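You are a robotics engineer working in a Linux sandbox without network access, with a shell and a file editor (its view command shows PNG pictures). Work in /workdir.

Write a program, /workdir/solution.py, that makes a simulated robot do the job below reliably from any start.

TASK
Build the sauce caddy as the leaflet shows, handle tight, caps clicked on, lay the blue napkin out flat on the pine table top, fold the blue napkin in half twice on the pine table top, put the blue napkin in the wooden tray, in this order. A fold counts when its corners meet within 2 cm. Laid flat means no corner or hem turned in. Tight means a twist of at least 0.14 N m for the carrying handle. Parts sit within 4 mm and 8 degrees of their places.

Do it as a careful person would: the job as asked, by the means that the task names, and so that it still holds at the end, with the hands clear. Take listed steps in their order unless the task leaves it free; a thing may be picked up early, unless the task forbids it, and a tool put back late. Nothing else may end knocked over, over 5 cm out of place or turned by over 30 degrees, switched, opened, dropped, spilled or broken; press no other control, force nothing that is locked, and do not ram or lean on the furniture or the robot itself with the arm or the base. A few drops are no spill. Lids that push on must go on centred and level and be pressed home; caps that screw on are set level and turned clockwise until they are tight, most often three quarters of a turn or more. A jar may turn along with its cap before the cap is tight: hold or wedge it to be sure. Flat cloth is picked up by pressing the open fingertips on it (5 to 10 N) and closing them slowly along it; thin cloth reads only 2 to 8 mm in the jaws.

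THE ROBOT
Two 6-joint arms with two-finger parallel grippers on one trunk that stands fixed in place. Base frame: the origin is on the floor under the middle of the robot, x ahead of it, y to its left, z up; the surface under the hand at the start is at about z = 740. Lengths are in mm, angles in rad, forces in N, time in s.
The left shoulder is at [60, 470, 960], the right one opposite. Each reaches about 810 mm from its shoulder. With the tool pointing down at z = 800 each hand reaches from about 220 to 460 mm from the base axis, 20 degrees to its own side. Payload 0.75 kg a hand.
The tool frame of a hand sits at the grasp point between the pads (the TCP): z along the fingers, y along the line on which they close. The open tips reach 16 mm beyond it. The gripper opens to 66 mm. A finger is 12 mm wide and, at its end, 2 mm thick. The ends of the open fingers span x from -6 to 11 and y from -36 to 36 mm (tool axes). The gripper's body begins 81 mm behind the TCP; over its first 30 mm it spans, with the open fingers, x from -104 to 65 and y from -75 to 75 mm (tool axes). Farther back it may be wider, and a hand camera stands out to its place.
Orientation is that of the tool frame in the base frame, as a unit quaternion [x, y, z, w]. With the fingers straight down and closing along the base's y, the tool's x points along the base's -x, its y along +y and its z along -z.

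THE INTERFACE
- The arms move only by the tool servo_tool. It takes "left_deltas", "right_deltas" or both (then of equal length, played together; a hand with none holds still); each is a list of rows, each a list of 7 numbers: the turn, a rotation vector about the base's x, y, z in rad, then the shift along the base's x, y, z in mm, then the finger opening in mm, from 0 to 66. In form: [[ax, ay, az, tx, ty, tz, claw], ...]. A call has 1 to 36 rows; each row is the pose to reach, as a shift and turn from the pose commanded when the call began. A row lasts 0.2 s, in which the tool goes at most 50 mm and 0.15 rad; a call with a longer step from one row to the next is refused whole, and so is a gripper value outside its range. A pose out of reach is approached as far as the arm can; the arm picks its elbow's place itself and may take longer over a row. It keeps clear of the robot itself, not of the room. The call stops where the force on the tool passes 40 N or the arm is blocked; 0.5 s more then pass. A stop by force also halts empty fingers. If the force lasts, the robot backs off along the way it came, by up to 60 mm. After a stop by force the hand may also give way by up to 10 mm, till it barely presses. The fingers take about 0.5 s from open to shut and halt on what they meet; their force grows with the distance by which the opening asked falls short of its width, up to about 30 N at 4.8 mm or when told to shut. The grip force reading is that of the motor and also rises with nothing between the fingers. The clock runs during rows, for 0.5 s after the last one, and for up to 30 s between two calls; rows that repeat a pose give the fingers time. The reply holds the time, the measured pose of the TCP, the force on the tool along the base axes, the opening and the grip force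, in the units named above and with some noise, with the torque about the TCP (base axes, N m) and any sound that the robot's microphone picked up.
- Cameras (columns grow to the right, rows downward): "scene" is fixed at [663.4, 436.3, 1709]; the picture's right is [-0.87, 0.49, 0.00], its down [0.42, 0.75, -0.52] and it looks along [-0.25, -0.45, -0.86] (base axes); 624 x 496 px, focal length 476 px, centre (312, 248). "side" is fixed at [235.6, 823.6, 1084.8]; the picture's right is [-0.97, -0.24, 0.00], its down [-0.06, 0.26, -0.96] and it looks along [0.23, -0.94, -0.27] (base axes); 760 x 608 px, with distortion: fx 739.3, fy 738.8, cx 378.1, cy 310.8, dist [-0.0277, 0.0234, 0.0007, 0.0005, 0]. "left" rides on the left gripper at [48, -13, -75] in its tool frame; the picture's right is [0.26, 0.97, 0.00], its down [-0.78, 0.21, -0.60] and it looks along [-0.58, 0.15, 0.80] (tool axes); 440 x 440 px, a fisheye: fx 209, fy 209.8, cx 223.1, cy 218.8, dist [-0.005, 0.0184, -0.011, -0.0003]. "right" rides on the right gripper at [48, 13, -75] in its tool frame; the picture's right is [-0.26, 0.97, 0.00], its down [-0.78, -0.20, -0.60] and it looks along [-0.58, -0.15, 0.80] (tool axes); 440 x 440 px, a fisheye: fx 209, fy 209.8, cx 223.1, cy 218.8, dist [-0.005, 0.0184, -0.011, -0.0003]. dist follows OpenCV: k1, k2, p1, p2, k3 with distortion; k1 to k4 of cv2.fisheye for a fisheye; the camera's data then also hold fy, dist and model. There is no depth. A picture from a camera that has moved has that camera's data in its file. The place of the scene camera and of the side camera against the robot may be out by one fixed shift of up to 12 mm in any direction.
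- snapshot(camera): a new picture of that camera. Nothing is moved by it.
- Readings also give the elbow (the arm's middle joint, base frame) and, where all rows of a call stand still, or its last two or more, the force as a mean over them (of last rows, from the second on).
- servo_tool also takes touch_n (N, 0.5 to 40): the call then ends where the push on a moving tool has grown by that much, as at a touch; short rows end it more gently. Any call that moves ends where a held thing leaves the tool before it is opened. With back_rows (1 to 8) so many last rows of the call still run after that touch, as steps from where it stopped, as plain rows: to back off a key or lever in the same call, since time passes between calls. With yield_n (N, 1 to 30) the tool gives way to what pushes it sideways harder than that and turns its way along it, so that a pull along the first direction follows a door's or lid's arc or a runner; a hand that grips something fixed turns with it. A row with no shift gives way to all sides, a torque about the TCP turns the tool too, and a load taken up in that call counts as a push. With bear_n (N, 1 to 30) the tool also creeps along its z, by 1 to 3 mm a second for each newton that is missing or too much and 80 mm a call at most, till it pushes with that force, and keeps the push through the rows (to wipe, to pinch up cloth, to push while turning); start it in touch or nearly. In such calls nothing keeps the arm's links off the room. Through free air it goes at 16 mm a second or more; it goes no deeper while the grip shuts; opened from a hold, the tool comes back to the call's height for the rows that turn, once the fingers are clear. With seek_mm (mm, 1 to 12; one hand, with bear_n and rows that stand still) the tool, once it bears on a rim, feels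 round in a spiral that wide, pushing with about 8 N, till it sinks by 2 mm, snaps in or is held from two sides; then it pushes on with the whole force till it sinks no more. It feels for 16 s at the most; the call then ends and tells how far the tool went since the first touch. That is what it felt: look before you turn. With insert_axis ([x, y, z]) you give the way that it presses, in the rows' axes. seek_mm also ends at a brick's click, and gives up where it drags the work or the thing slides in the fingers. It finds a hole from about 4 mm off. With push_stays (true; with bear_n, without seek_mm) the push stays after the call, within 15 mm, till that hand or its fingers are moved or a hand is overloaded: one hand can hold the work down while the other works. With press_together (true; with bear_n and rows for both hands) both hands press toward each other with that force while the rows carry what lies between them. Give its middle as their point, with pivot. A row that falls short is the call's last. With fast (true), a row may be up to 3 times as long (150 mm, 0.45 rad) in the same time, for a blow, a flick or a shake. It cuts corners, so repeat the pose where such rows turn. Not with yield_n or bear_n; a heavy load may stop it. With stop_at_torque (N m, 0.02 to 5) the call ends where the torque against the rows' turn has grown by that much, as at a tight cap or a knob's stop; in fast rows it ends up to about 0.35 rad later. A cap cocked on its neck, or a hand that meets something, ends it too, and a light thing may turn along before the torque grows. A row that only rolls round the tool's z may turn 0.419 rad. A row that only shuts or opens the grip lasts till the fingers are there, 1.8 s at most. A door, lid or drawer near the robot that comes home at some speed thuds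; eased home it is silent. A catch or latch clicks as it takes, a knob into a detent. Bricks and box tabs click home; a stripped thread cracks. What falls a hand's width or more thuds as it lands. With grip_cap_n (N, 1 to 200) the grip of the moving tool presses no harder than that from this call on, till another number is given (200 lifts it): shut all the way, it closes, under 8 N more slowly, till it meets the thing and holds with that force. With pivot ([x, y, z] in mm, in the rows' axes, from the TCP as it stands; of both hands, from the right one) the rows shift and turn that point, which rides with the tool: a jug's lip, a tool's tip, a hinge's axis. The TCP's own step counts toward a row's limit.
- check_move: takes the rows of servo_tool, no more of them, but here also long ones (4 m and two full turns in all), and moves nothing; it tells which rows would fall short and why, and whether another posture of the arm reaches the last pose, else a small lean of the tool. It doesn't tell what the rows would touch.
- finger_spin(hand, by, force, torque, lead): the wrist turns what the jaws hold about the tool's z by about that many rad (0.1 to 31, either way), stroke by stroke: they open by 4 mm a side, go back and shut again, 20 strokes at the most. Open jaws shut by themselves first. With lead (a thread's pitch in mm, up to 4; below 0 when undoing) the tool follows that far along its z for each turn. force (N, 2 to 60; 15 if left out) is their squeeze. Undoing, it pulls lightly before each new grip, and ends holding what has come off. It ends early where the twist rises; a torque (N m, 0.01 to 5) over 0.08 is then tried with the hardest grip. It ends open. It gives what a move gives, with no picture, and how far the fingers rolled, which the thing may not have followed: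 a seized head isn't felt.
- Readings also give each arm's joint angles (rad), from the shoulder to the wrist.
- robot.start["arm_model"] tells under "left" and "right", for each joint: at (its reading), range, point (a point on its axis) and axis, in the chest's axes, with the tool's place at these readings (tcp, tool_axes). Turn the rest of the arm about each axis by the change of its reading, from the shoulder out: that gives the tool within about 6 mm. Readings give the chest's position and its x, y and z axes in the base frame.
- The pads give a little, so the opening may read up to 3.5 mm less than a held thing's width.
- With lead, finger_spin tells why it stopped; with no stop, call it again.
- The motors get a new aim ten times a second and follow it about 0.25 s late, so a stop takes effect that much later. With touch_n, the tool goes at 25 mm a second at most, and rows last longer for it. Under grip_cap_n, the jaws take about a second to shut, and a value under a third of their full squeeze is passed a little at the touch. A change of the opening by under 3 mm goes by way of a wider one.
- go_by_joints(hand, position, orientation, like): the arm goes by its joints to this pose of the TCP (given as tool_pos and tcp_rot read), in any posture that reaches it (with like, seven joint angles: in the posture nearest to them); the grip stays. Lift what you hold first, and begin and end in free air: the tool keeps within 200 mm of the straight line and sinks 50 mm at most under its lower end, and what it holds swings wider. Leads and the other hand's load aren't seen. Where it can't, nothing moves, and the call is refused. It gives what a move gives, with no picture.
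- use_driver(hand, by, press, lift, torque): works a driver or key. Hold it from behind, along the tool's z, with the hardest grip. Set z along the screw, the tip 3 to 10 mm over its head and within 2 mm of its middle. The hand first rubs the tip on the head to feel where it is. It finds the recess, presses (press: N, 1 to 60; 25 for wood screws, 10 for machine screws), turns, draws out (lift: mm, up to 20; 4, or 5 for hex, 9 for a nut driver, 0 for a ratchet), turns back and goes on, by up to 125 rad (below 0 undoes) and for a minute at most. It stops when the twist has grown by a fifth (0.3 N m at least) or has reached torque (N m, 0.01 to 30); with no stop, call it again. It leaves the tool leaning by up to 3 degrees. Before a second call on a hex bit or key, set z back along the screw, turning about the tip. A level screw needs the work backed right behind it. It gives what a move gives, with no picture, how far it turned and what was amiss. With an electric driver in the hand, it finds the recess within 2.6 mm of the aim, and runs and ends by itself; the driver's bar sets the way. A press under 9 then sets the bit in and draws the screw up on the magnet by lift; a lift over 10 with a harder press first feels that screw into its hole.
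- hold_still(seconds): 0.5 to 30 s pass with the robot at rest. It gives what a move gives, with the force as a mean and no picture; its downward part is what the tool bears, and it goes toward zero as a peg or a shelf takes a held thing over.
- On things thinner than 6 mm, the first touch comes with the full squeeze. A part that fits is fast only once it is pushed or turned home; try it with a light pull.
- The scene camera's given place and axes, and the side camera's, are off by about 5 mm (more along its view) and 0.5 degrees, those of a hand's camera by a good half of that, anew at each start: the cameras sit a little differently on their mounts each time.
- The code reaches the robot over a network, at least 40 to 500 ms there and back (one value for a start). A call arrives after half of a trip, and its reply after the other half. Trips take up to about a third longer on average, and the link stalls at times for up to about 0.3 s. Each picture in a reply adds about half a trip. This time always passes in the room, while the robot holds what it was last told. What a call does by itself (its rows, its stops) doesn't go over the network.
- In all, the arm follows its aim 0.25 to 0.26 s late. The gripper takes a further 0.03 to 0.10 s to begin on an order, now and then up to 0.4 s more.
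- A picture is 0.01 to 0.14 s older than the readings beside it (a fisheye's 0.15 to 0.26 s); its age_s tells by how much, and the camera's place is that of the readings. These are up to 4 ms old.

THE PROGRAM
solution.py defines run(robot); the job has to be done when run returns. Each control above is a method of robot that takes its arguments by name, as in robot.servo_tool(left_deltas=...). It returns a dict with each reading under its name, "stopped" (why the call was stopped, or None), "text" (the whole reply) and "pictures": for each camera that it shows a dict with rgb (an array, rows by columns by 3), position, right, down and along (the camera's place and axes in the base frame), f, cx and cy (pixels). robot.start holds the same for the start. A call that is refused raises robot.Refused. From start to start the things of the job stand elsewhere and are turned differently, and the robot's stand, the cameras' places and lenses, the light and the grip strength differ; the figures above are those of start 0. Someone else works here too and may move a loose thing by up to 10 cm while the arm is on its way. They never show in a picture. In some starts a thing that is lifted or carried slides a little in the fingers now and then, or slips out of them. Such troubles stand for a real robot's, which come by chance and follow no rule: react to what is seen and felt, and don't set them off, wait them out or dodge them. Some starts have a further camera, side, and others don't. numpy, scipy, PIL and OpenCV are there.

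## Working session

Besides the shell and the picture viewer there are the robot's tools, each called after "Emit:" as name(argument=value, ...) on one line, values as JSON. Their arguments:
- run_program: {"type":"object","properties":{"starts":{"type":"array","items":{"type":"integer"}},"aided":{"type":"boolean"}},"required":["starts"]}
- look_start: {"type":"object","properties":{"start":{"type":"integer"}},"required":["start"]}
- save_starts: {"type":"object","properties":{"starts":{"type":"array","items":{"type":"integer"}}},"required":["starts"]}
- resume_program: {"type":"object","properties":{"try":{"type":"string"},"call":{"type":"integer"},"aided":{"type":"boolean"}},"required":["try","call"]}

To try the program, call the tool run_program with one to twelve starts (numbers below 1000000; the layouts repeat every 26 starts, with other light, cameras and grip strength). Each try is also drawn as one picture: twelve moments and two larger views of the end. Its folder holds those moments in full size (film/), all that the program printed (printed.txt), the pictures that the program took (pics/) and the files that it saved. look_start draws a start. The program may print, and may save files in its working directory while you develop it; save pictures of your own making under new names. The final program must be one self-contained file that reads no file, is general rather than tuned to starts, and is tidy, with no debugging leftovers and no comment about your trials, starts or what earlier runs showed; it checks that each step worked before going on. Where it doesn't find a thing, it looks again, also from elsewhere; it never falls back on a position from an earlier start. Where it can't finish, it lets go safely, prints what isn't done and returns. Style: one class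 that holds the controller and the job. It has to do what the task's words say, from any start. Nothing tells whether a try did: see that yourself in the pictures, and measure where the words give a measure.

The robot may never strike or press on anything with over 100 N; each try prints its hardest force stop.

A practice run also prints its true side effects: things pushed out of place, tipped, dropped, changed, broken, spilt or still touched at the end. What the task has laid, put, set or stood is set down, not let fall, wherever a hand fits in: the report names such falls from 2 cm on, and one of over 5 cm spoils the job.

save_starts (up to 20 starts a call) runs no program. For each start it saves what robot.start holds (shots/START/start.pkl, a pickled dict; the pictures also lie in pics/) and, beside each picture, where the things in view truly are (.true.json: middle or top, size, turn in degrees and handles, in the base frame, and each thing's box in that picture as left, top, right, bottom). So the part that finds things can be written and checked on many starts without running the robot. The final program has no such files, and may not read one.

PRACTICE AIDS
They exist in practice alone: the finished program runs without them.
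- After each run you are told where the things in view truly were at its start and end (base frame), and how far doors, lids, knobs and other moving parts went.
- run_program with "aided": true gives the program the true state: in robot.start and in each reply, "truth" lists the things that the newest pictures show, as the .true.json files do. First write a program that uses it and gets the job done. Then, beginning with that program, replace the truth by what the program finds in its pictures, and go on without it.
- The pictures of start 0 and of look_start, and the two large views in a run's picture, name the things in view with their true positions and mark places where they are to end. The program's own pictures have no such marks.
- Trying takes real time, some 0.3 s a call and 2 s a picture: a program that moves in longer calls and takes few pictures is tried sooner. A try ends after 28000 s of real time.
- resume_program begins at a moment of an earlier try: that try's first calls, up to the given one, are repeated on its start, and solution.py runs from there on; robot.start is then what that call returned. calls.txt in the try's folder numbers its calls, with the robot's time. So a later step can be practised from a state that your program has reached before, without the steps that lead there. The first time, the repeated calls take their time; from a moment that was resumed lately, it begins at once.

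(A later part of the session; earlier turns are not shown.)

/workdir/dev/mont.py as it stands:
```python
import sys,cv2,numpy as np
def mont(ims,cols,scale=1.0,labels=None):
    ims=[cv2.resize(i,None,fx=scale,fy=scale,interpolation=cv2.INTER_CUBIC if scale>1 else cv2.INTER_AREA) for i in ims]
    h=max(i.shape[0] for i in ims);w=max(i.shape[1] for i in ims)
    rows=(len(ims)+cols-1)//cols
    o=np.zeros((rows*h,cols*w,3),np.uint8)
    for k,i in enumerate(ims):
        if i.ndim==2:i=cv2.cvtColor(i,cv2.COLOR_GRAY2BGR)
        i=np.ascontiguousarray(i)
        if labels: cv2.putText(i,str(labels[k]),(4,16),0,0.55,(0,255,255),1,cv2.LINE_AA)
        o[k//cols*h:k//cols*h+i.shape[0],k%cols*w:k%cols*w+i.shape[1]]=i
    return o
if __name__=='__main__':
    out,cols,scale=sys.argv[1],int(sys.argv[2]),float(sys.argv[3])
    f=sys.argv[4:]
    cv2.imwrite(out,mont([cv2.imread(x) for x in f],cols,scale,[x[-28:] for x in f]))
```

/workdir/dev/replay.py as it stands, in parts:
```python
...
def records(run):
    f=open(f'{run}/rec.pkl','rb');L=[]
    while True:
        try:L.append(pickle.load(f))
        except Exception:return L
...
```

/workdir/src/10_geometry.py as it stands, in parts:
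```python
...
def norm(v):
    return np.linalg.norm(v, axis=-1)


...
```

Emit:
run_program(starts=[0,1,2,3,4,5,6,7,8,9,10,20], aided=true)

```text
start 0: the program ran to its end; ended at 1649 s after 719 calls; force stops 0; side effects: none; picture: runs/050_start0/film.png
truly, at the start (base frame, mm): sauce caddy middle [406.0, 265.0, 760.0], turned -23.0 degrees; red squeeze bottle middle [547.0, 212.0, 787.0], turned -126.0 degrees; yellow squeeze bottle middle [523.0, 109.0, 787.0], turned 123.0 degrees; green squeeze bottle middle [616.0, 304.0, 787.0], turned 75.0 degrees; salt shaker middle [754.0, -396.0, 778.0], turned 108.0 degrees; carrying handle middle [587.0, -167.0, 811.0], turned 38.0 degrees; red nozzle cap middle [348.0, -31.0, 756.0], turned 163.0 degrees; yellow nozzle cap middle [612.0, -5.0, 756.0], turned -83.0 degrees; green nozzle cap middle [533.0, 290.0, 756.0], turned 134.0 degrees; blue napkin middle [478.0, -108.0, 759.0], its own corners [[446.0, -89.0, 741.0], [471.0, -203.0, 743.0], [496.0, -9.0, 759.0], [458.0, -22.0, 740.0]], 22% lying open; pine table top top [590.0, -100.0, 740.0], turned 90.0 degrees; tray top [413.0, -430.0, 745.0], turned -114.0 degrees; wooden tray middle [413.0, -430.0, 751.0], turned -114.0 degrees
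truly, at the end (base frame, mm): sauce caddy middle [381.0, 478.0, 760.0], turned -21.0 degrees; red squeeze bottle middle [359.0, 524.0, 795.0], turned -163.0 degrees; yellow squeeze bottle middle [427.0, 497.0, 795.0], turned 16.0 degrees; green squeeze bottle middle [333.0, 457.0, 795.0], turned 122.0 degrees; salt shaker middle [400.0, 430.0, 786.0], turned -98.0 degrees; carrying handle middle [381.0, 478.0, 839.0], turned 95.0 degrees; red nozzle cap middle [359.0, 524.0, 848.0], turned 159.0 degrees; yellow nozzle cap middle [427.0, 497.0, 848.0], turned 173.0 degrees; green nozzle cap middle [333.0, 457.0, 848.0], turned -175.0 degrees; blue napkin middle [471.0, -11.0, 750.0], its own corners [[548.0, -75.0, 741.0], [559.0, 105.0, 745.0], [340.0, 31.0, 741.0], [401.0, -78.0, 740.0]], 45% lying open; pine table top top [590.0, -100.0, 740.0], turned 90.0 degrees; tray top [413.0, -430.0, 745.0], turned -114.0 degrees; leaflet middle [781.0, 0.0, 873.0], turned -101.0 degrees; wooden tray middle [413.0, -430.0, 751.0], turned -114.0 degrees
RuntimeError: the napkin would not lie flat

start 1: the program ran to its end; ended at 351 s after 129 calls; force stops 2, the hardest at 40 N; side effects: sc handle is still touched; picture: runs/050_start1/film.png
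truly, at the start (base frame, mm): sauce caddy middle [386.0, 11.0, 760.0], turned -73.0 degrees; red squeeze bottle middle [558.0, -99.0, 787.0], turned 172.0 degrees; yellow squeeze bottle middle [595.0, 194.0, 787.0], turned -64.0 degrees; green squeeze bottle middle [623.0, -55.0, 787.0], turned -3.0 degrees; salt shaker middle [706.0, -372.0, 778.0], turned 85.0 degrees; carrying handle middle [342.0, -283.0, 811.0], turned -174.0 degrees; red nozzle cap middle [577.0, 118.0, 756.0], turned -17.0 degrees; yellow nozzle cap middle [445.0, 231.0, 756.0], turned 87.0 degrees; green nozzle cap middle [301.0, -149.0, 756.0], turned 174.0 degrees; blue napkin middle [463.0, -177.0, 760.0], its own corners [[438.0, -135.0, 741.0], [445.0, -256.0, 741.0], [529.0, -243.0, 742.0], [494.0, -64.0, 743.0]], 27% lying open; pine table top top [590.0, -200.0, 740.0], turned 90.0 degrees; tray top [406.0, -464.0, 745.0], turned -87.0 degrees; wooden tray middle [406.0, -464.0, 751.0], turned -87.0 degrees
truly, at the end (base frame, mm): sauce caddy middle [435.0, 179.0, 763.0], turned -81.0 degrees; red squeeze bottle middle [558.0, -99.0, 787.0], turned 172.0 degrees; yellow squeeze bottle middle [595.0, 194.0, 787.0], turned -64.0 degrees; green squeeze bottle middle [623.0, -55.0, 787.0], turned -3.0 degrees; salt shaker middle [706.0, -372.0, 778.0], turned 85.0 degrees; carrying handle middle [435.0, 179.0, 842.0], turned 89.0 degrees; red nozzle cap middle [577.0, 118.0, 756.0], turned -17.0 degrees; yellow nozzle cap middle [449.0, 410.0, 756.0], turned 51.0 degrees; green nozzle cap middle [301.0, -149.0, 756.0], turned 174.0 degrees; blue napkin middle [463.0, -177.0, 760.0], its own corners [[438.0, -135.0, 741.0], [445.0, -256.0, 741.0], [529.0, -243.0, 742.0], [494.0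, -64.0, 743.0]], 27% lying open; pine table top top [590.0, -200.0, 740.0], turned 90.0 degrees; tray top [406.0, -464.0, 745.0], turned -87.0 degrees; wooden tray middle [406.0, -464.0, 751.0], turned -87.0 degrees; leaflet middle [804.0, -78.0, 873.0], turned -92.0 degrees
RuntimeError: the left arm does not get to where it is sent

start 2: the program ran to its end; ended at 1598 s after 644 calls; force stops 0; side effects: none; picture: runs/050_start2/film.png
truly, at the start (base frame, mm): sauce caddy middle [417.0, 157.0, 760.0], turned -75.0 degrees; red squeeze bottle middle [571.0, 2.0, 787.0], turned 68.0 degrees; yellow squeeze bottle middle [408.0, 345.0, 787.0], turned 76.0 degrees; green squeeze bottle middle [280.0, 23.0, 787.0], turned -103.0 degrees; salt shaker middle [531.0, -321.0, 778.0], turned 20.0 degrees; carrying handle middle [475.0, 19.0, 811.0], turned -177.0 degrees; red nozzle cap middle [266.0, 206.0, 756.0], turned 91.0 degrees; yellow nozzle cap middle [491.0, 374.0, 756.0], turned -178.0 degrees; green nozzle cap middle [579.0, 181.0, 756.0], turned 177.0 degrees; blue napkin middle [418.0, -34.0, 762.0], its own corners [[391.0, -5.0, 741.0], [390.0, -109.0, 742.0], [446.0, -30.0, 777.0], [385.0, 53.0, 741.0]], 20% lying open; pine table top top [540.0, -100.0, 740.0], turned 90.0 degrees; tray top [471.0, -493.0, 745.0], turned 88.0 degrees; leaflet middle [746.0, -103.0, 873.0], turned -88.0 degrees; wooden tray middle [471.0, -493.0, 751.0], turned 88.0 degrees
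truly, at the end (base frame, mm): sauce caddy middle [344.0, 487.0, 760.0], turned -77.0 degrees; red squeeze bottle middle [370.0, 530.0, 795.0], turned -13.0 degrees; yellow squeeze bottle middle [386.0, 460.0, 795.0], turned -117.0 degrees; green squeeze bottle middle [301.0, 514.0, 795.0], turned -77.0 degrees; salt shaker middle [316.0, 444.0, 786.0], turned -134.0 degrees; carrying handle middle [344.0, 487.0, 839.0], turned 174.0 degrees; red nozzle cap middle [370.0, 530.0, 848.0], turned 19.0 degrees; yellow nozzle cap middle [386.0, 460.0, 848.0], turned -17.0 degrees; green nozzle cap middle [301.0, 514.0, 848.0], turned 170.0 degrees; blue napkin middle [385.0, -179.0, 769.0], its own corners [[364.0, -149.0, 756.0], [388.0, -141.0, 741.0], [411.0, -201.0, 755.0], [400.0, -135.0, 750.0]], 12% lying open; pine table top top [540.0, -100.0, 740.0], turned 90.0 degrees; tray top [471.0, -493.0, 745.0], turned 88.0 degrees; leaflet middle [746.0, -103.0, 873.0], turned -88.0 degrees; wooden tray middle [471.0, -493.0, 751.0], turned 88.0 degrees
RuntimeError: the napkin would not lie flat

start 3: the program ran to its end; ended at 1477 s after 662 calls; force stops 0; side effects: none; picture: runs/050_start3/film.png
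truly, at the start (base frame, mm): sauce caddy middle [422.0, 313.0, 760.0], turned 151.0 degrees; red squeeze bottle middle [557.0, -1.0, 787.0], turned 1.0 degrees; yellow squeeze bottle middle [569.0, 372.0, 787.0], turned 51.0 degrees; green squeeze bottle middle [494.0, 92.0, 787.0], turned -132.0 degrees; salt shaker middle [708.0, -366.0, 778.0], turned -156.0 degrees; carrying handle middle [529.0, -193.0, 811.0], turned -126.0 degrees; red nozzle cap middle [380.0, 93.0, 756.0], turned 81.0 degrees; yellow nozzle cap middle [623.0, -78.0, 756.0], turned -27.0 degrees; green nozzle cap middle [415.0, 39.0, 756.0], turned 168.0 degrees; blue napkin middle [456.0, -154.0, 760.0], its own corners [[439.0, -113.0, 741.0], [407.0, -227.0, 743.0], [497.0, -74.0, 770.0], [514.0, -61.0, 741.0]], 21% lying open; pine table top top [590.0, -100.0, 740.0], turned 90.0 degrees; tray top [409.0, -366.0, 745.0], turned -95.0 degrees; wooden tray middle [409.0, -366.0, 751.0], turned -95.0 degrees
truly, at the end (base frame, mm): sauce caddy middle [382.0, 478.0, 760.0], turned 152.0 degrees; red squeeze bottle middle [396.0, 430.0, 795.0], turned 157.0 degrees; yellow squeeze bottle middle [334.0, 464.0, 795.0], turned 77.0 degrees; green squeeze bottle middle [430.0, 494.0, 795.0], turned 123.0 degrees; salt shaker middle [367.0, 527.0, 786.0], turned -160.0 degrees; carrying handle middle [382.0, 478.0, 839.0], turned -59.0 degrees; red nozzle cap middle [396.0, 430.0, 848.0], turned -132.0 degrees; yellow nozzle cap middle [334.0, 464.0, 848.0], turned 139.0 degrees; green nozzle cap middle [430.0, 494.0, 848.0], turned 71.0 degrees; blue napkin middle [396.0, -154.0, 762.0], its own corners [[435.0, -98.0, 741.0], [399.0, -171.0, 757.0], [485.0, -172.0, 741.0], [334.0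, -164.0, 742.0]], 18% lying open; pine table top top [590.0, -100.0, 740.0], turned 90.0 degrees; tray top [475.0, 103.0, 745.0], turned -28.0 degrees; wooden tray middle [475.0, 103.0, 751.0], turned -28.0 degrees; leaflet middle [786.0, -74.0, 873.0], turned -92.0 degrees
RuntimeError: the napkin would not lie flat

start 4: the program ran to its end; ended at 396 s after 173 calls; force stops 0; side effects: none; picture: runs/050_start4/film.png
truly, at the start (base frame, mm): sauce caddy middle [366.0, 435.0, 760.0], turned -13.0 degrees; red squeeze bottle middle [309.0, 68.0, 787.0], turned -29.0 degrees; yellow squeeze bottle middle [285.0, 157.0, 787.0], turned 95.0 degrees; green squeeze bottle middle [340.0, 234.0, 787.0], turned -80.0 degrees; salt shaker middle [681.0, -361.0, 778.0], turned -99.0 degrees; carrying handle middle [546.0, -118.0, 811.0], turned -105.0 degrees; red nozzle cap middle [730.0, 300.0, 756.0], turned 151.0 degrees; yellow nozzle cap middle [389.0, 86.0, 756.0], turned -90.0 degrees; green nozzle cap middle [592.0, 240.0, 756.0], turned 161.0 degrees; blue napkin middle [427.0, -75.0, 757.0], its own corners [[415.0, -29.0, 741.0], [399.0, -149.0, 740.0], [437.0, -146.0, 741.0], [475.0, 57.0, 741.0]], 31% lying open; pine table top top [540.0, -50.0, 740.0], turned 90.0 degrees; tray top [435.0, -369.0, 745.0], turned -105.0 degrees
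truly, at the end (base frame, mm): sauce caddy middle [363.0, 435.0, 760.0], turned -12.0 degrees; red squeeze bottle middle [309.0, 68.0, 787.0], turned -29.0 degrees; yellow squeeze bottle middle [285.0, 156.0, 787.0], turned 97.0 degrees; green squeeze bottle middle [276.0, 224.0, 763.0], turned -66.0 degrees; salt shaker middle [389.0, 392.0, 786.0], turned 61.0 degrees; carrying handle middle [363.0, 435.0, 839.0], turned -27.0 degrees; red nozzle cap middle [730.0, 300.0, 756.0], turned 151.0 degrees; yellow nozzle cap middle [389.0, 86.0, 756.0], turned -90.0 degrees; green nozzle cap middle [592.0, 240.0, 756.0], turned 161.0 degrees; blue napkin middle [427.0, -75.0, 757.0], its own corners [[415.0, -29.0, 741.0], [399.0, -149.0, 740.0], [437.0, -146.0, 741.0], [475.0, 57.0, 741.0]], 31% lying open; pine table top top [540.0, -50.0, 740.0], turned 90.0 degrees; tray top [435.0, -369.0, 745.0], turned -105.0 degrees
RuntimeError: the green bottle is not to be found

start 5: the program ran to its end; ended at 1459 s after 628 calls; force stops 0; side effects: none; picture: runs/050_start5/film.png
truly, at the start (base frame, mm): sauce caddy middle [414.0, 178.0, 760.0], turned 87.0 degrees; red squeeze bottle middle [284.0, 174.0, 787.0], turned 86.0 degrees; yellow squeeze bottle middle [620.0, 332.0, 787.0], turned 36.0 degrees; green squeeze bottle middle [420.0, 355.0, 787.0], turned -117.0 degrees; salt shaker middle [559.0, -157.0, 778.0], turned -142.0 degrees; carrying handle middle [511.0, -81.0, 811.0], turned -44.0 degrees; red nozzle cap middle [563.0, 141.0, 756.0], turned -122.0 degrees; yellow nozzle cap middle [553.0, 259.0, 756.0], turned 80.0 degrees; green nozzle cap middle [492.0, 336.0, 756.0], turned 131.0 degrees; blue napkin middle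 [454.0, -26.0, 763.0], its own corners [[427.0, -1.0, 748.0], [432.0, -114.0, 742.0], [406.0, -41.0, 791.0], [463.0, 78.0, 741.0]], 20% lying open; pine table top top [540.0, -50.0, 740.0], turned 90.0 degrees; tray top [548.0, -399.0, 745.0], turned 69.0 degrees; leaflet middle [736.0, 10.0, 873.0], turned -88.0 degrees
truly, at the end (base frame, mm): sauce caddy middle [335.0, 489.0, 760.0], turned 87.0 degrees; red squeeze bottle middle [296.0, 454.0, 795.0], turned -178.0 degrees; yellow squeeze bottle middle [302.0, 527.0, 795.0], turned 7.0 degrees; green squeeze bottle middle [369.0, 451.0, 795.0], turned 31.0 degrees; salt shaker middle [373.0, 523.0, 786.0], turned 169.0 degrees; carrying handle middle [335.0, 489.0, 839.0], turned -2.0 degrees; red nozzle cap middle [296.0, 454.0, 848.0], turned -46.0 degrees; yellow nozzle cap middle [302.0, 527.0, 848.0], turned 56.0 degrees; green nozzle cap middle [369.0, 451.0, 848.0], turned -82.0 degrees; blue napkin middle [421.0, 181.0, 760.0], its own corners [[427.0, 157.0, 741.0], [410.0, 246.0, 742.0], [384.0, 151.0, 754.0], [376.0, 128.0, 745.0]], 16% lying open; pine table top top [540.0, -50.0, 740.0], turned 90.0 degrees; tray top [548.0, -399.0, 745.0], turned 69.0 degrees; leaflet middle [736.0, 10.0, 873.0], turned -88.0 degrees
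RuntimeError: the napkin would not lie flat

start 6: the program ran to its end; ended at 1626 s after 666 calls; force stops 0; side effects: none; picture: runs/050_start6/film.png
truly, at the start (base frame, mm): sauce caddy middle [332.0, 147.0, 760.0], turned 0.0 degrees; red squeeze bottle middle [508.0, 284.0, 787.0], turned 77.0 degrees; yellow squeeze bottle middle [372.0, 290.0, 787.0], turned 173.0 degrees; green squeeze bottle middle [746.0, 416.0, 787.0], turned 117.0 degrees; salt shaker middle [458.0, -160.0, 778.0], turned 164.0 degrees; carrying handle middle [676.0, -158.0, 811.0], turned -141.0 degrees; red nozzle cap middle [356.0, 431.0, 756.0], turned 18.0 degrees; yellow nozzle cap middle [642.0, 122.0, 756.0], turned -143.0 degrees; green nozzle cap middle [588.0, -18.0, 756.0], turned 115.0 degrees; blue napkin middle [461.0, 52.0, 760.0], its own corners [[459.0, 68.0, 741.0], [435.0, -57.0, 743.0], [431.0, 90.0, 774.0], [502.0, 148.0, 741.0]], 23% lying open; pine table top top [590.0, 0.0, 740.0], turned 90.0 degrees; tray top [535.0, -458.0, 745.0], turned 94.0 degrees
truly, at the end (base frame, mm): sauce caddy middle [492.0, 498.0, 760.0], turned -2.0 degrees; red squeeze bottle middle [456.0, 534.0, 795.0], turned 49.0 degrees; yellow squeeze bottle middle [528.0, 534.0, 795.0], turned 62.0 degrees; green squeeze bottle middle [455.0, 464.0, 795.0], turned 180.0 degrees; salt shaker middle [528.0, 462.0, 786.0], turned -41.0 degrees; carrying handle middle [492.0, 498.0, 839.0], turned -131.0 degrees; red nozzle cap middle [456.0, 534.0, 848.0], turned -9.0 degrees; yellow nozzle cap middle [528.0, 534.0, 848.0], turned 136.0 degrees; green nozzle cap middle [455.0, 464.0, 848.0], turned -174.0 degrees; blue napkin middle [379.0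, 119.0, 759.0], its own corners [[447.0, 152.0, 741.0], [446.0, 130.0, 745.0], [372.0, 71.0, 741.0], [380.0, 140.0, 741.0]], 15% lying open; pine table top top [590.0, 0.0, 740.0], turned 90.0 degrees; tray top [535.0, -458.0, 745.0], turned 94.0 degrees; leaflet middle [809.0, 123.0, 873.0], turned -91.0 degrees
RuntimeError: the napkin would not lie flat

start 7: the program ran to its end; ended at 1360 s after 640 calls; force stops 0; side effects: none; picture: runs/050_start7/film.png
truly, at the start (base frame, mm): sauce caddy middle [416.0, 333.0, 760.0], turned 137.0 degrees; red squeeze bottle middle [416.0, 43.0, 787.0], turned -87.0 degrees; yellow squeeze bottle middle [578.0, -65.0, 787.0], turned -80.0 degrees; green squeeze bottle middle [323.0, 43.0, 787.0], turned -55.0 degrees; salt shaker middle [682.0, -517.0, 778.0], turned -93.0 degrees; carrying handle middle [649.0, -326.0, 811.0], turned 35.0 degrees; red nozzle cap middle [594.0, 40.0, 756.0], turned 161.0 degrees; yellow nozzle cap middle [357.0, -39.0, 756.0], turned 171.0 degrees; green nozzle cap middle [488.0, 160.0, 756.0], turned -55.0 degrees; blue napkin middle [470.0, -106.0, 759.0], its own corners [[441.0, -81.0, 741.0], [450.0, -189.0, 742.0], [422.0, -67.0, 763.0], [438.0, -17.0, 741.0]], 19% lying open; pine table top top [590.0, -100.0, 740.0], turned 90.0 degrees; tray top [466.0, -341.0, 745.0], turned -83.0 degrees; wooden tray middle [466.0, -341.0, 751.0], turned -83.0 degrees
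truly, at the end (base frame, mm): sauce caddy middle [383.0, 479.0, 760.0], turned 138.0 degrees; red squeeze bottle middle [384.0, 429.0, 795.0], turned 61.0 degrees; yellow squeeze bottle middle [332.0, 478.0, 795.0], turned -65.0 degrees; green squeeze bottle middle [433.0, 482.0, 795.0], turned -159.0 degrees; salt shaker middle [381.0, 529.0, 786.0], turned 19.0 degrees; carrying handle middle [383.0, 479.0, 839.0], turned 145.0 degrees; red nozzle cap middle [384.0, 429.0, 848.0], turned -62.0 degrees; yellow nozzle cap middle [332.0, 478.0, 848.0], turned -130.0 degrees; green nozzle cap middle [433.0, 482.0, 848.0], turned -179.0 degrees; blue napkin middle [384.0, 136.0, 760.0], its own corners [[399.0, 196.0, 741.0], [437.0, 63.0, 748.0], [393.0, 94.0, 741.0], [370.0, 186.0, 753.0]], 16% lying open; pine table top top [590.0, -100.0, 740.0], turned 90.0 degrees; tray top [466.0, -341.0, 745.0], turned -83.0 degrees
RuntimeError: the napkin would not lie flat

start 8: the program ran to its end; ended at 627 s after 316 calls; force stops 1, the hardest at 41 N; side effects: sc tomato is still touched; sc tomato cap is still touched; picture: runs/050_start8/film.png
truly, at the start (base frame, mm): sauce caddy middle [387.0, 189.0, 760.0], turned 14.0 degrees; red squeeze bottle middle [521.0, 262.0, 787.0], turned -5.0 degrees; yellow squeeze bottle middle [565.0, 385.0, 787.0], turned -21.0 degrees; green squeeze bottle middle [473.0, 333.0, 787.0], turned -176.0 degrees; salt shaker middle [587.0, -340.0, 778.0], turned 22.0 degrees; carrying handle middle [523.0, -261.0, 811.0], turned -173.0 degrees; red nozzle cap middle [544.0, 456.0, 756.0], turned 23.0 degrees; yellow nozzle cap middle [427.0, 426.0, 756.0], turned -20.0 degrees; green nozzle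 cap middle [573.0, -16.0, 756.0], turned -116.0 degrees; blue napkin middle [447.0, -52.0, 761.0], its own corners [[450.0, -18.0, 741.0], [419.0, -131.0, 742.0], [411.0, -1.0, 741.0], [507.0, 41.0, 740.0]], 19% lying open; pine table top top [590.0, 0.0, 740.0], turned 90.0 degrees; tray top [377.0, -354.0, 745.0], turned -91.0 degrees; wooden tray middle [377.0, -354.0, 751.0], turned -91.0 degrees
truly, at the end (base frame, mm): sauce caddy middle [344.0, 548.0, 760.0], turned 12.0 degrees; red squeeze bottle middle [303.0, 576.0, 796.0], turned -21.0 degrees; yellow squeeze bottle middle [371.0, 591.0, 795.0], turned -127.0 degrees; green squeeze bottle middle [317.0, 505.0, 795.0], turned -89.0 degrees; salt shaker middle [388.0, 521.0, 786.0], turned -123.0 degrees; carrying handle middle [344.0, 548.0, 839.0], turned -123.0 degrees; red nozzle cap middle [301.0, 580.0, 852.0], turned -69.0 degrees; yellow nozzle cap middle [371.0, 591.0, 848.0], turned -114.0 degrees; green nozzle cap middle [317.0, 505.0, 848.0], turned -9.0 degrees; blue napkin middle [447.0, -52.0, 761.0], its own corners [[450.0, -18.0, 741.0], [419.0, -131.0, 742.0], [411.0, -1.0, 741.0], [507.0, 41.0, 740.0]], 19% lying open; pine table top top [590.0, 0.0, 740.0], turned 90.0 degrees; tray top [377.0, -354.0, 745.0], turned -91.0 degrees; wooden tray middle [377.0, -354.0, 751.0], turned -91.0 degrees
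RuntimeError: the red cap does not click on

start 9: the program ran to its end; ended at 1571 s after 665 calls; force stops 1, the hardest at 40 N; side effects: none; picture: runs/050_start9/film.png
truly, at the start (base frame, mm): sauce caddy middle [368.0, 109.0, 760.0], turned 120.0 degrees; red squeeze bottle middle [550.0, 12.0, 787.0], turned -71.0 degrees; yellow squeeze bottle middle [578.0, 387.0, 787.0], turned 155.0 degrees; green squeeze bottle middle [670.0, 313.0, 787.0], turned 102.0 degrees; salt shaker middle [495.0, -235.0, 778.0], turned -53.0 degrees; carrying handle middle [596.0, -281.0, 811.0], turned -98.0 degrees; red nozzle cap middle [510.0, 249.0, 756.0], turned 17.0 degrees; yellow nozzle cap middle [531.0, 135.0, 756.0], turned -147.0 degrees; green nozzle cap middle [383.0, 301.0, 756.0], turned 137.0 degrees; blue napkin middle [476.0, -123.0, 762.0], its own corners [[441.0, -105.0, 741.0], [472.0, -211.0, 742.0], [426.0, -122.0, 771.0], [462.0, -30.0, 741.0]], 20% lying open; pine table top top [590.0, -100.0, 740.0], turned 90.0 degrees; tray top [450.0, -498.0, 745.0], turned -87.0 degrees
truly, at the end (base frame, mm): sauce caddy middle [383.0, 478.0, 760.0], turned 120.0 degrees; red squeeze bottle middle [369.0, 428.0, 795.0], turned 66.0 degrees; yellow squeeze bottle middle [334.0, 490.0, 795.0], turned 156.0 degrees; green squeeze bottle middle [431.0, 464.0, 795.0], turned -96.0 degrees; salt shaker middle [398.0, 527.0, 786.0], turned -91.0 degrees; carrying handle middle [383.0, 478.0, 839.0], turned -49.0 degrees; red nozzle cap middle [369.0, 428.0, 848.0], turned 112.0 degrees; yellow nozzle cap middle [334.0, 490.0, 848.0], turned -118.0 degrees; green nozzle cap middle [431.0, 464.0, 848.0], turned -106.0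 degrees; blue napkin middle [446.0, -202.0, 757.0], its own corners [[417.0, -149.0, 755.0], [428.0, -202.0, 741.0], [495.0, -157.0, 741.0], [411.0, -239.0, 742.0]], 22% lying open; pine table top top [590.0, -100.0, 740.0], turned 90.0 degrees; tray top [450.0, -498.0, 745.0], turned -87.0 degrees; leaflet middle [752.0, -3.0, 873.0], turned -95.0 degrees; wooden tray middle [450.0, -498.0, 751.0], turned -87.0 degrees
RuntimeError: the napkin would not lie flat

start 10: the program ran to its end; ended at 1414 s after 651 calls; force stops 0; side effects: none; picture: runs/050_start10/film.png
truly, at the start (base frame, mm): sauce caddy middle [329.0, 269.0, 760.0], turned 88.0 degrees; red squeeze bottle middle [378.0, 121.0, 787.0], turned 38.0 degrees; yellow squeeze bottle middle [534.0, 43.0, 787.0], turned 65.0 degrees; green squeeze bottle middle [658.0, 307.0, 787.0], turned -63.0 degrees; salt shaker middle [520.0, -180.0, 778.0], turned 136.0 degrees; carrying handle middle [414.0, -179.0, 811.0], turned 32.0 degrees; red nozzle cap middle [482.0, 410.0, 756.0], turned -103.0 degrees; yellow nozzle cap middle [447.0, 205.0, 756.0], turned 116.0 degrees; green nozzle cap middle [535.0, -76.0, 756.0], turned -82.0 degrees; blue napkin middle [373.0, -81.0, 765.0], its own corners [[344.0, -55.0, 741.0], [366.0, -160.0, 743.0], [315.0, -66.0, 754.0], [367.0, 33.0, 741.0]], 21% lying open; pine table top top [540.0, -50.0, 740.0], turned 90.0 degrees; tray top [575.0, -419.0, 745.0], turned -48.0 degrees; leaflet middle [705.0, 43.0, 873.0], turned -94.0 degrees
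truly, at the end (base frame, mm): sauce caddy middle [355.0, 486.0, 760.0], turned 80.0 degrees; red squeeze bottle middle [311.0, 456.0, 795.0], turned 113.0 degrees; yellow squeeze bottle middle [325.0, 526.0, 795.0], turned 46.0 degrees; green squeeze bottle middle [383.0, 444.0, 795.0], turned 95.0 degrees; salt shaker middle [395.0, 514.0, 786.0], turned 56.0 degrees; carrying handle middle [355.0, 486.0, 839.0], turned 71.0 degrees; red nozzle cap middle [311.0, 456.0, 848.0], turned -63.0 degrees; yellow nozzle cap middle [325.0, 526.0, 848.0], turned 102.0 degrees; green nozzle cap middle [383.0, 444.0, 848.0], turned 94.0 degrees; blue napkin middle [363.0, -148.0, 760.0], its own corners [[414.0, -186.0, 741.0], [378.0, -181.0, 778.0], [397.0, -151.0, 741.0], [341.0, -131.0, 741.0]], 17% lying open; pine table top top [540.0, -50.0, 740.0], turned 90.0 degrees; tray top [575.0, -419.0, 745.0], turned -48.0 degrees; wooden tray middle [575.0, -419.0, 751.0], turned -48.0 degrees; leaflet middle [705.0, 43.0, 873.0], turned -94.0 degrees
RuntimeError: the napkin would not lie flat

start 20: the program ran to its end; ended at 1469 s after 637 calls; force stops 7, the hardest at 50 N; side effects: sc tray tipped; picture: runs/050_start20/film.png
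truly, at the start (base frame, mm): sauce caddy middle [339.0, 420.0, 760.0], turned -105.0 degrees; red squeeze bottle middle [486.0, 490.0, 787.0], turned -92.0 degrees; yellow squeeze bottle middle [332.0, 267.0, 787.0], turned 39.0 degrees; green squeeze bottle middle [320.0, 561.0, 787.0], turned 34.0 degrees; salt shaker middle [678.0, -213.0, 778.0], turned -81.0 degrees; carrying handle middle [686.0, 12.0, 811.0], turned 149.0 degrees; red nozzle cap middle [548.0, 367.0, 756.0], turned 171.0 degrees; yellow nozzle cap middle [501.0, 174.0, 756.0], turned -64.0 degrees; green nozzle cap middle [583.0, 263.0, 756.0], turned 128.0 degrees; blue napkin middle [383.0, 47.0, 770.0], its own corners [[385.0, 62.0, 741.0], [402.0, -56.0, 750.0], [362.0, 97.0, 783.0], [408.0, 145.0, 741.0]], 15% lying open; pine table top top [540.0, 100.0, 740.0], turned 90.0 degrees; tray top [420.0, -124.0, 745.0], turned -78.0 degrees; wooden tray middle [420.0, -124.0, 751.0], turned -78.0 degrees; leaflet middle [732.0, 272.0, 873.0], turned -90.0 degrees
truly, at the end (base frame, mm): sauce caddy middle [422.0, 687.0, 760.0], turned -106.0 degrees; red squeeze bottle middle [465.0, 711.0, 795.0], turned 130.0 degrees; yellow squeeze bottle middle [445.0, 642.0, 795.0], turned -171.0 degrees; green squeeze bottle middle [396.0, 730.0, 795.0], turned -53.0 degrees; salt shaker middle [376.0, 662.0, 786.0], turned 35.0 degrees; carrying handle middle [422.0, 687.0, 839.0], turned 159.0 degrees; red nozzle cap middle [465.0, 711.0, 848.0], turned 48.0 degrees; yellow nozzle cap middle [445.0, 642.0, 848.0], turned 84.0 degrees; green nozzle cap middle [396.0, 730.0, 848.0], turned 82.0 degrees; blue napkin middle [445.0, 169.0, 758.0], its own corners [[319.0, 18.0, 742.0], [589.0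, 47.0, 749.0], [575.0, 321.0, 745.0], [293.0, 295.0, 753.0]], 88% lying open; pine table top top [540.0, 100.0, 740.0], turned 90.0 degrees; tray top [411.0, 182.0, 757.0], turned -109.0 degrees; leaflet middle [732.0, 272.0, 873.0], turned -90.0 degrees; wooden tray middle [411.0, 182.0, 751.0], turned -109.0 degrees
RuntimeError: the napkin would not lie flat
```

```bash
cd /workdir; cat > dev/nl <<'E'
#!/bin/bash
# napkin log, brief
sed -n '/BUILT/,$p' /workdir/runs/$(printf %03d $1)_start$2/log.txt > /tmp/nl.txt; [ -s /tmp/nl.txt ] || cp /workdir/runs/$(printf %03d $1)_start$2/log.txt /tmp/nl.txt
grep -v -E "settle| press |   area|> hover|= hover True|> pinch|give_up|> trail|> take_by|= take_by" /tmp/nl.txt | sed -E 's/, /,/g; s/  +/ /g; s/\. / /g; s/\.\]/]/g; s/\.0([],])/\1/g; s/ Fy [^g]*/ /; s/([0-9]\.[0-9])[0-9]+/\1/g; s/ t[0-9]+ / /; s/servo_tool //' | cut -c1-${W:-170}
E
chmod +x dev/nl; dev/nl 50 3 | head -70
```

```text
298 BUILT
303 NAP view [[439,-113,741],[407,-227,743],[497,-74,770],[514,-61,741]] 0.2 800.0 gaps 66.1 65.5
303 FLAW 186.3 [109 198 109 154]
303 PAIR 0.4 [[519,-63],[373,-168]] 6.0
314 = pinch True gaps 66.1 2.8
316 < {} ['right hand out of reach,approached as far as the arm can: row 9 (row 9: the arm is stretched; short by 11.0 mm and 0.0 rad)']
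316 = trail False gaps 66.1 2.8
323 NAP view [[443,198,740],[481,82,743],[380,146,777],[479,181,758]] 0.1 800.0 gaps 66.1 65.6
327 NAP view [[443,198,740],[481,82,743],[380,146,777],[479,181,758]] 0.1 800.0 gaps 66.1 65.6
327 FLAW 220.2 [ 75 119 104 133]
335 < {'bear_n': 5} STOP ['stopped in row 11 (left hand): the held thing left the tool']
337 = pinch True gaps 2.5 65.6
339 < {} ['left hand out of reach,approached as far as the arm can: row 10 (row 10: the arm is stretched; short by 18.0 mm and 0.0 rad)']
339 = trail False gaps 2.5 65.6
346 NAP view [[415,-172,741],[454,-103,741],[392,-203,755],[386,-226,741]] 0.1 792.0 gaps 66.3 65.6
350 NAP view [[415,-172,741],[454,-103,741],[392,-203,755],[386,-226,741]] 0.1 792.0 gaps 66.3 65.6
350 FLAW 190.7 [116 131 104 115]
360 = pinch True gaps 66.3 1.8
362 < {} ['right hand out of reach,approached as far as the arm can: row 14 (row 14: the arm is stretched; short by 12.0 mm and 0.0 rad)']
362 = trail False gaps 66.3 1.8
369 NAP view [[314,187,744],[428,237,777],[421,227,741],[389,190,741]] 0.1 804.0 gaps 66.3 65.7
373 NAP view [[314,187,744],[428,237,777],[421,227,741],[389,190,741]] 0.1 804.0 gaps 66.3 65.7
373 FLAW 212.3 [127 159 103 83]
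382 = pinch True gaps 3.3 65.7
384 < {} ['left hand out of reach,approached as far as the arm can: row 16 (row 16: the arm is stretched; short by 14.0 mm and 0.0 rad)']
384 = trail False gaps 2.9 65.7
391 NAP view [[357,-204,752],[414,-156,741],[454,-265,746],[352,-225,740]] 0.1 818.0 gaps 65.9 65.7
395 NAP view [[357,-204,752],[414,-156,741],[454,-265,746],[352,-225,740]] 0.1 818.0 gaps 65.9 65.7
395 FLAW 278.1 [125 166 210 17]
405 = pinch True gaps 65.9 7.7
407 < {} ['right hand out of reach,approached as far as the arm can: row 18 (row 18: the arm is stretched; short by 19.0 mm and 0.0 rad)']
407 = trail False gaps 65.9 7.4
414 NAP view [[362,118,744],[359,233,743],[425,161,754],[387,150,740]] 0.1 795.0 gaps 65.9 65.9
418 NAP view [[362,118,744],[359,233,743],[425,161,754],[387,150,740]] 0.1 795.0 gaps 65.9 65.9
418 FLAW 222.2 [ 86 124 115 73]
427 = pinch True gaps 2.4 65.9
429 < {} ['left hand out of reach,approached as far as the arm can: row 13 (row 13: the arm is stretched; short by 14.0 mm and 0.0 rad)']
429 = trail False gaps 2.4 65.9
436 NAP view [[365,-145,741],[370,-117,742],[388,-179,742],[421,-178,740]] 0.1 819.0 gaps 65.5 65.9
440 NAP view [[365,-145,741],[370,-117,742],[388,-179,742],[421,-178,740]] 0.1 819.0 gaps 65.5 65.9
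440 FLAW 218.5 [158 178 81 76]
449 = pinch True gaps 65.5 2.0
451 < {} ['right hand out of reach,approached as far as the arm can: row 13 (row 13: the arm is stretched; short by 13.0 mm and 0.0 rad)']
451 = trail False gaps 65.5 1.9
458 NAP view [[353,141,741],[377,175,741],[411,176,767],[386,71,746]] 0.2 803.0 gaps 65.5 66.0
462 NAP view [[353,141,741],[377,175,741],[411,176,767],[386,71,746]] 0.2 803.0 gaps 65.5 66.0
462 FLAW 213.8 [100 81 200 239]
474 = pinch True gaps 2.7 66.0
476 < {} ['left hand out of reach,approached as far as the arm can: row 11 (row 11: the arm is stretched; short by 10.0 mm and 0.0 rad)']
476 = trail False gaps 2.7 66.0
483 NAP view [[378,-118,744],[418,-187,741],[409,-98,742],[419,-188,741]] 0.1 825.0 gaps 65.9 66.0
487 NAP view [[378,-118,744],[418,-187,741],[409,-98,742],[419,-188,741]] 0.1 825.0 gaps 65.9 66.0
487 FLAW 210.1 [ 85 109 139 85]
496 = pinch True gaps 65.9 4.0
498 < {} ['right hand out of reach,approached as far as the arm can: row 12 (row 12: the arm is stretched; short by 7.0 mm and 0.0 rad)']
498 = trail False gaps 65.9 4.0
505 NAP view [[385,209,741],[424,142,746],[446,196,754],[416,136,746]] 0.1 805.0 gaps 65.9 66.1
509 NAP view [[385,209,741],[424,142,746],[446,196,754],[416,136,746]] 0.1 805.0 gaps 65.9 66.1
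509 FLAW 218.2 [ 87 77 96 128]
520 = pinch True gaps 3.0 66.1
522 < {} ['left hand out of reach,approached as far as the arm can: row 13 (row 13: the arm is stretched; short by 7.0 mm and 0.0 rad)']
522 = trail False gaps 3.0 66.1
529 NAP view [[342,-217,748],[375,-106,741],[458,-109,741],[459,-163,741]] 0.1 801.0 gaps 66.3 66.1
533 NAP view [[342,-217,748],[375,-106,741],[458,-109,741],[459,-163,741]] 0.1 801.0 gaps 66.3 66.1
533 FLAW 209.2 [ 86 126 159 100]
542 = pinch True gaps 66.3 1.9
544 < {} ['right hand out of reach,approached as far as the arm can: row 14 (row 14: the arm is stretched; short by 12.0 mm and 0.0 rad)']
544 = trail False gaps 66.3 1.9
551 NAP view [[397,185,765],[338,251,741],[424,212,802],[390,254,760]] 0.1 809.0 gaps 66.3 66.1
555 NAP view [[397,185,765],[338,251,741],[424,212,802],[390,254,760]] 0.1 809.0 gaps 66.3 66.1
```

```bash
cd /workdir; cat > dev/q.py <<'E'
from replay import *
for s in (3,20):
    last=None
    for i,(n,k,r) in enumerate(records(f'/workdir/runs/050_start{s}')):
        for t in r.get('truth',[]):
            if t['name']=='wooden tray':
                p=np.array(t['centre'])
                if last is None or norm(p-last)>3:print(s,i,n,p,t['yaw'],t.get('tilt'))
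                last=p
E
cd dev; python3 q.py; cd ..; dev/nl 50 3 | tail -32 | head -26; echo; dev/nl 50 20 | grep -v FLAW | head -60
```

```text
3 0 start [ 409. -366.  751.] -95.0 0
3 404 servo_tool [ 414. -350.  751.] -96.0 0
3 405 servo_tool [ 397. -346.  764.] -105.0 2
3 406 servo_tool [ 398. -344.  911.] -105.0 2
3 407 servo_tool [ 491.   91. 1065.] -31.0 36
3 408 servo_tool [493.  90. 773.] -28.0 12
3 409 servo_tool [493.  94. 752.] -28.0 1
3 429 servo_tool [494.  92. 751.] -27.0 0
3 453 servo_tool [497.  91. 751.] -27.0 0
3 466 servo_tool [490.  94. 751.] -28.0 0
3 513 servo_tool [478. 101. 751.] -28.0 0
20 0 start [ 420. -124.  751.] -78.0 0
20 292 servo_tool [475. -98. 753.] -43.0 1
20 293 servo_tool [479. -95. 754.] -37.0 1
20 294 servo_tool [485. -89. 903.] -37.0 1
20 295 servo_tool [ 480.  128. 1000.] -34.0 42
20 296 servo_tool [482. 127. 760.] -30.0 5
20 297 servo_tool [483. 128. 756.] -30.0 3
20 318 servo_tool [473. 135. 794.] -30.0 24
20 319 servo_tool [380. -60. 957.] 142.0 81
20 320 servo_tool [375. 206. 752.] -86.0 180
20 342 servo_tool [377. 246. 809.] -87.0 147
20 343 servo_tool [387. -34. 963.] 23.0 78
20 344 servo_tool [419. 196. 850.] -134.0 103
20 345 servo_tool [427. 173. 807.] -120.0 149
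20 346 servo_tool [409. 176. 752.] -109.0 180
20 477 servo_tool [410. 179. 751.] -109.0 180
586 = pinch True gaps 66.0 7.8
588 < {} ['right hand out of reach,approached as far as the arm can: row 12 (row 12: the arm is stretched; short by 17.0 mm and 0.0 rad)']
588 = trail False gaps 66.0 7.8
595 NAP view [[418,81,746],[349,111,761],[396,175,749],[412,173,746]] 0.1 797.0 gaps 66.0 66.0
599 NAP view [[418,81,746],[349,111,761],[396,175,749],[412,173,746]] 0.1 797.0 gaps 66.0 66.0
599 FLAW 214.7 [108 148 80 89]
611 = pinch True gaps 3.9 66.0
613 < {} ['left hand out of reach,approached as far as the arm can: row 12 (row 12: the arm is stretched; short by 13.0 mm and 0.0 rad)']
613 = trail False gaps 3.9 66.0
620 NAP view [[426,-136,743],[382,-187,743],[384,-163,741],[397,-132,741]] 0.1 816.0 gaps 65.3 66.0
624 NAP view [[426,-136,743],[382,-187,743],[384,-163,741],[397,-132,741]] 0.1 816.0 gaps 65.3 66.0
624 FLAW 197.1 [110 104 98 181]
632 < {'bear_n': 5} STOP ['stopped in row 11 (right hand): the held thing left the tool']
634 = pinch True gaps 65.3 3.0
636 < {} ['right hand out of reach,approached as far as the arm can: row 15 (row 15: the arm is stretched; short by 27.0 mm and 0.1 rad)']
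636 = trail False gaps 65.3 3.0
643 NAP view [[418,158,746],[400,121,773],[388,103,746],[357,191,741]] 0.1 796.0 gaps 65.3 65.9
647 NAP view [[418,158,746],[400,121,773],[388,103,746],[357,191,741]] 0.1 796.0 gaps 65.3 65.9
647 FLAW 242.6 [136 134 106 52]
657 = pinch True gaps 7.8 65.9
659 < {} ['left hand out of reach,approached as far as the arm can: row 13 (row 13: the arm is stretched; short by 25.0 mm and 0.0 rad)']
659 = trail False gaps 7.8 65.9
662 Traceback (most recent call last):
 File "solution.py",line 2034,in run
 try: exec(open('/workdir/dev/cx.py').read()+BODY,{**globals(),'job':job})
 ~~~~^^^^^^^^^^^^^^^^^^^^^^^^^^^^^^^^^^^^^^^^^^^^^^^^^^^^^^^^^^^^^^^^

279 BUILT
284 NAP view [[385,62,741],[402,-56,750],[362,97,783],[408,145,741]] 0.1 827.0 gaps 65.4 66.0
293 = pinch True gaps 65.4 8.2
295 < {} ['right hand out of reach,approached as far as the arm can: row 8 (row 8: the arm is stretched; short by 13.0 mm and 0.0 rad)']
295 = trail False gaps 65.4 8.1
302 NAP view [[455,192,741],[393,147,756],[336,191,741],[403,246,740]] 0.1 811.0 gaps 65.4 66.0
306 NAP view [[455,192,741],[393,147,756],[336,191,741],[403,246,740]] 0.1 811.0 gaps 65.4 66.0
315 < {'bear_n': 5} STOP ['stopped in row 8 (left hand): the held thing left the tool']
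317 = pinch True gaps 3.3 66.0
320 = trail True gaps 3.3 66.0
326 NAP view [[449,281,764],[379,335,740],[416,342,741],[501,302,748]] 0.2 796.0 gaps 66.1 66.0
330 NAP view [[449,281,764],[379,335,740],[416,342,741],[501,302,748]] 0.2 796.0 gaps 66.1 66.0
341 = pinch True gaps 3.7 66.0
344 < {} STOP ['stopped in row 23 (left hand): the force on the tool passed its limit at 46 N (the readings are from after the stop)']
344 = trail False gaps 3.2 66.0
345 < {} STOP ['stopped in row 5 (left hand): the force on the tool passed its limit at 40 N (the readings are from after the stop)']
350 NAP view [[430,234,744],[397,294,766],[377,343,746],[353,287,741]] 0.1 801.0 gaps 66.1 66.0
358 < {'bear_n': 5} STOP ['stopped in row 8 (left hand): the held thing left the tool']
360 = pinch True gaps 4.0 66.0
363 = trail True gaps 4.1 66.0
369 NAP view [[350,312,765],[332,396,782],[376,348,741],[376,353,742]] 0.1 800.0 gaps 65.7 66.0
373 NAP view [[350,312,765],[332,396,782],[376,348,741],[376,353,742]] 0.1 800.0 gaps 65.7 66.0
382 = pinch True gaps 3.8 66.0
386 = trail True gaps 3.4 66.0
392 NAP view [[340,518,741],[402,437,762],[335,392,743],[294,431,741]] 0.1 809.0 gaps 65.6 66.0
396 NAP view [[340,518,741],[402,437,762],[335,392,743],[294,431,741]] 0.1 809.0 gaps 65.6 66.0
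405 = pinch True gaps 2.0 66.0
409 = trail True gaps 2.0 66.0
415 NAP view [[393,455,765],[363,311,762],[318,84,771],[444,233,763]] 0.3 796.0 gaps 65.7 66.0
415 PAIR 1.6 [[373,439],[337,125]] 1.7
427 = pinch True gaps 2.2 8.7
427 > spread (1)
433 HANG taut [[408,393,1092],[393,216,931],[355,-10,1057],[403,169,931]] tips [ 398 366 1072] [ 388 43 1079] span 323.0 g 2.2 8.7
435 = spread True gaps 2.2 8.8
441 NAP view [[246,369,741],[401,206,778],[255,-18,751],[414,167,763]] 0.4 778.0 gaps 66.0 65.9
441 PAIR 1.1 [[411,170],[240,352]] 6.6
453 = pinch True gaps 2.9 2.0
453 > spread (-1)
458 HANG taut [[417,329,1066],[392,338,889],[394,83,836],[403,104,1064]] tips [ 396 309 1067] [ 397 97 1084] span 213.4 g 2.9 2.4
460 < {} ['right hand out of reach,approached as far as the arm can: row 29 (row 29: joint 2 at its end (1 is at the shoulder); short by 3.0 mm and 0.0 rad)']
460 = spread True gaps 2.9 2.0
466 NAP view [[584,330,747],[365,325,755],[333,63,744],[564,76,741]] 0.6 786.0 gaps 65.8 65.8
466 PAIR 1.3 [[369,315],[338,66]] 1.1
469 < {} STOP ['stopped in row 5 (left hand): the force on the tool passed its limit at 41 N (the readings are from after the stop)']
478 = pinch False gaps 1.5 0.0
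486 NAP view [[581,312,741],[373,331,749],[341,69,742],[562,57,741]] 0.6 782.0 gaps 65.8 66.1
486 PAIR 1.8 [[376,320],[336,71]] 1.2
490 < {} STOP ['stopped in row 3 (left hand): the force on the tool passed its limit at 50 N (the readings are from after the stop)']
499 = pinch True gaps 1.9 1.9
499 > spread (1)
503 HANG taut [[421,302,849],[379,340,1072],[366,82,1003],[437,63,900]] tips [ 399 307 1079] [ 396 99 1075] span 208.1 g 1.9 1.9
505 = spread True gaps 1.9 1.9
511 NAP view [[490,288,770],[245,321,746],[251,47,746],[418,31,741]] 0.6 786.0 gaps 65.6 66.0
516 < {} STOP ['stopped in row 3 (left hand): the force on the tool passed its limit at 42 N (the readings are from after the stop)']
521 = pinch True gaps 1.8 66.0
524 = trail True gaps 1.7 66.0
530 NAP view [[372,380,793],[318,235,774],[442,79,763],[334,236,763]] 0.3 796.0 gaps 66.0 66.0
538 < {'bear_n': 5} STOP ['stopped in row 11 (left hand): the held thing left the tool']
540 = pinch True gaps 2.6 66.0
543 = trail True gaps 2.6 66.0
```

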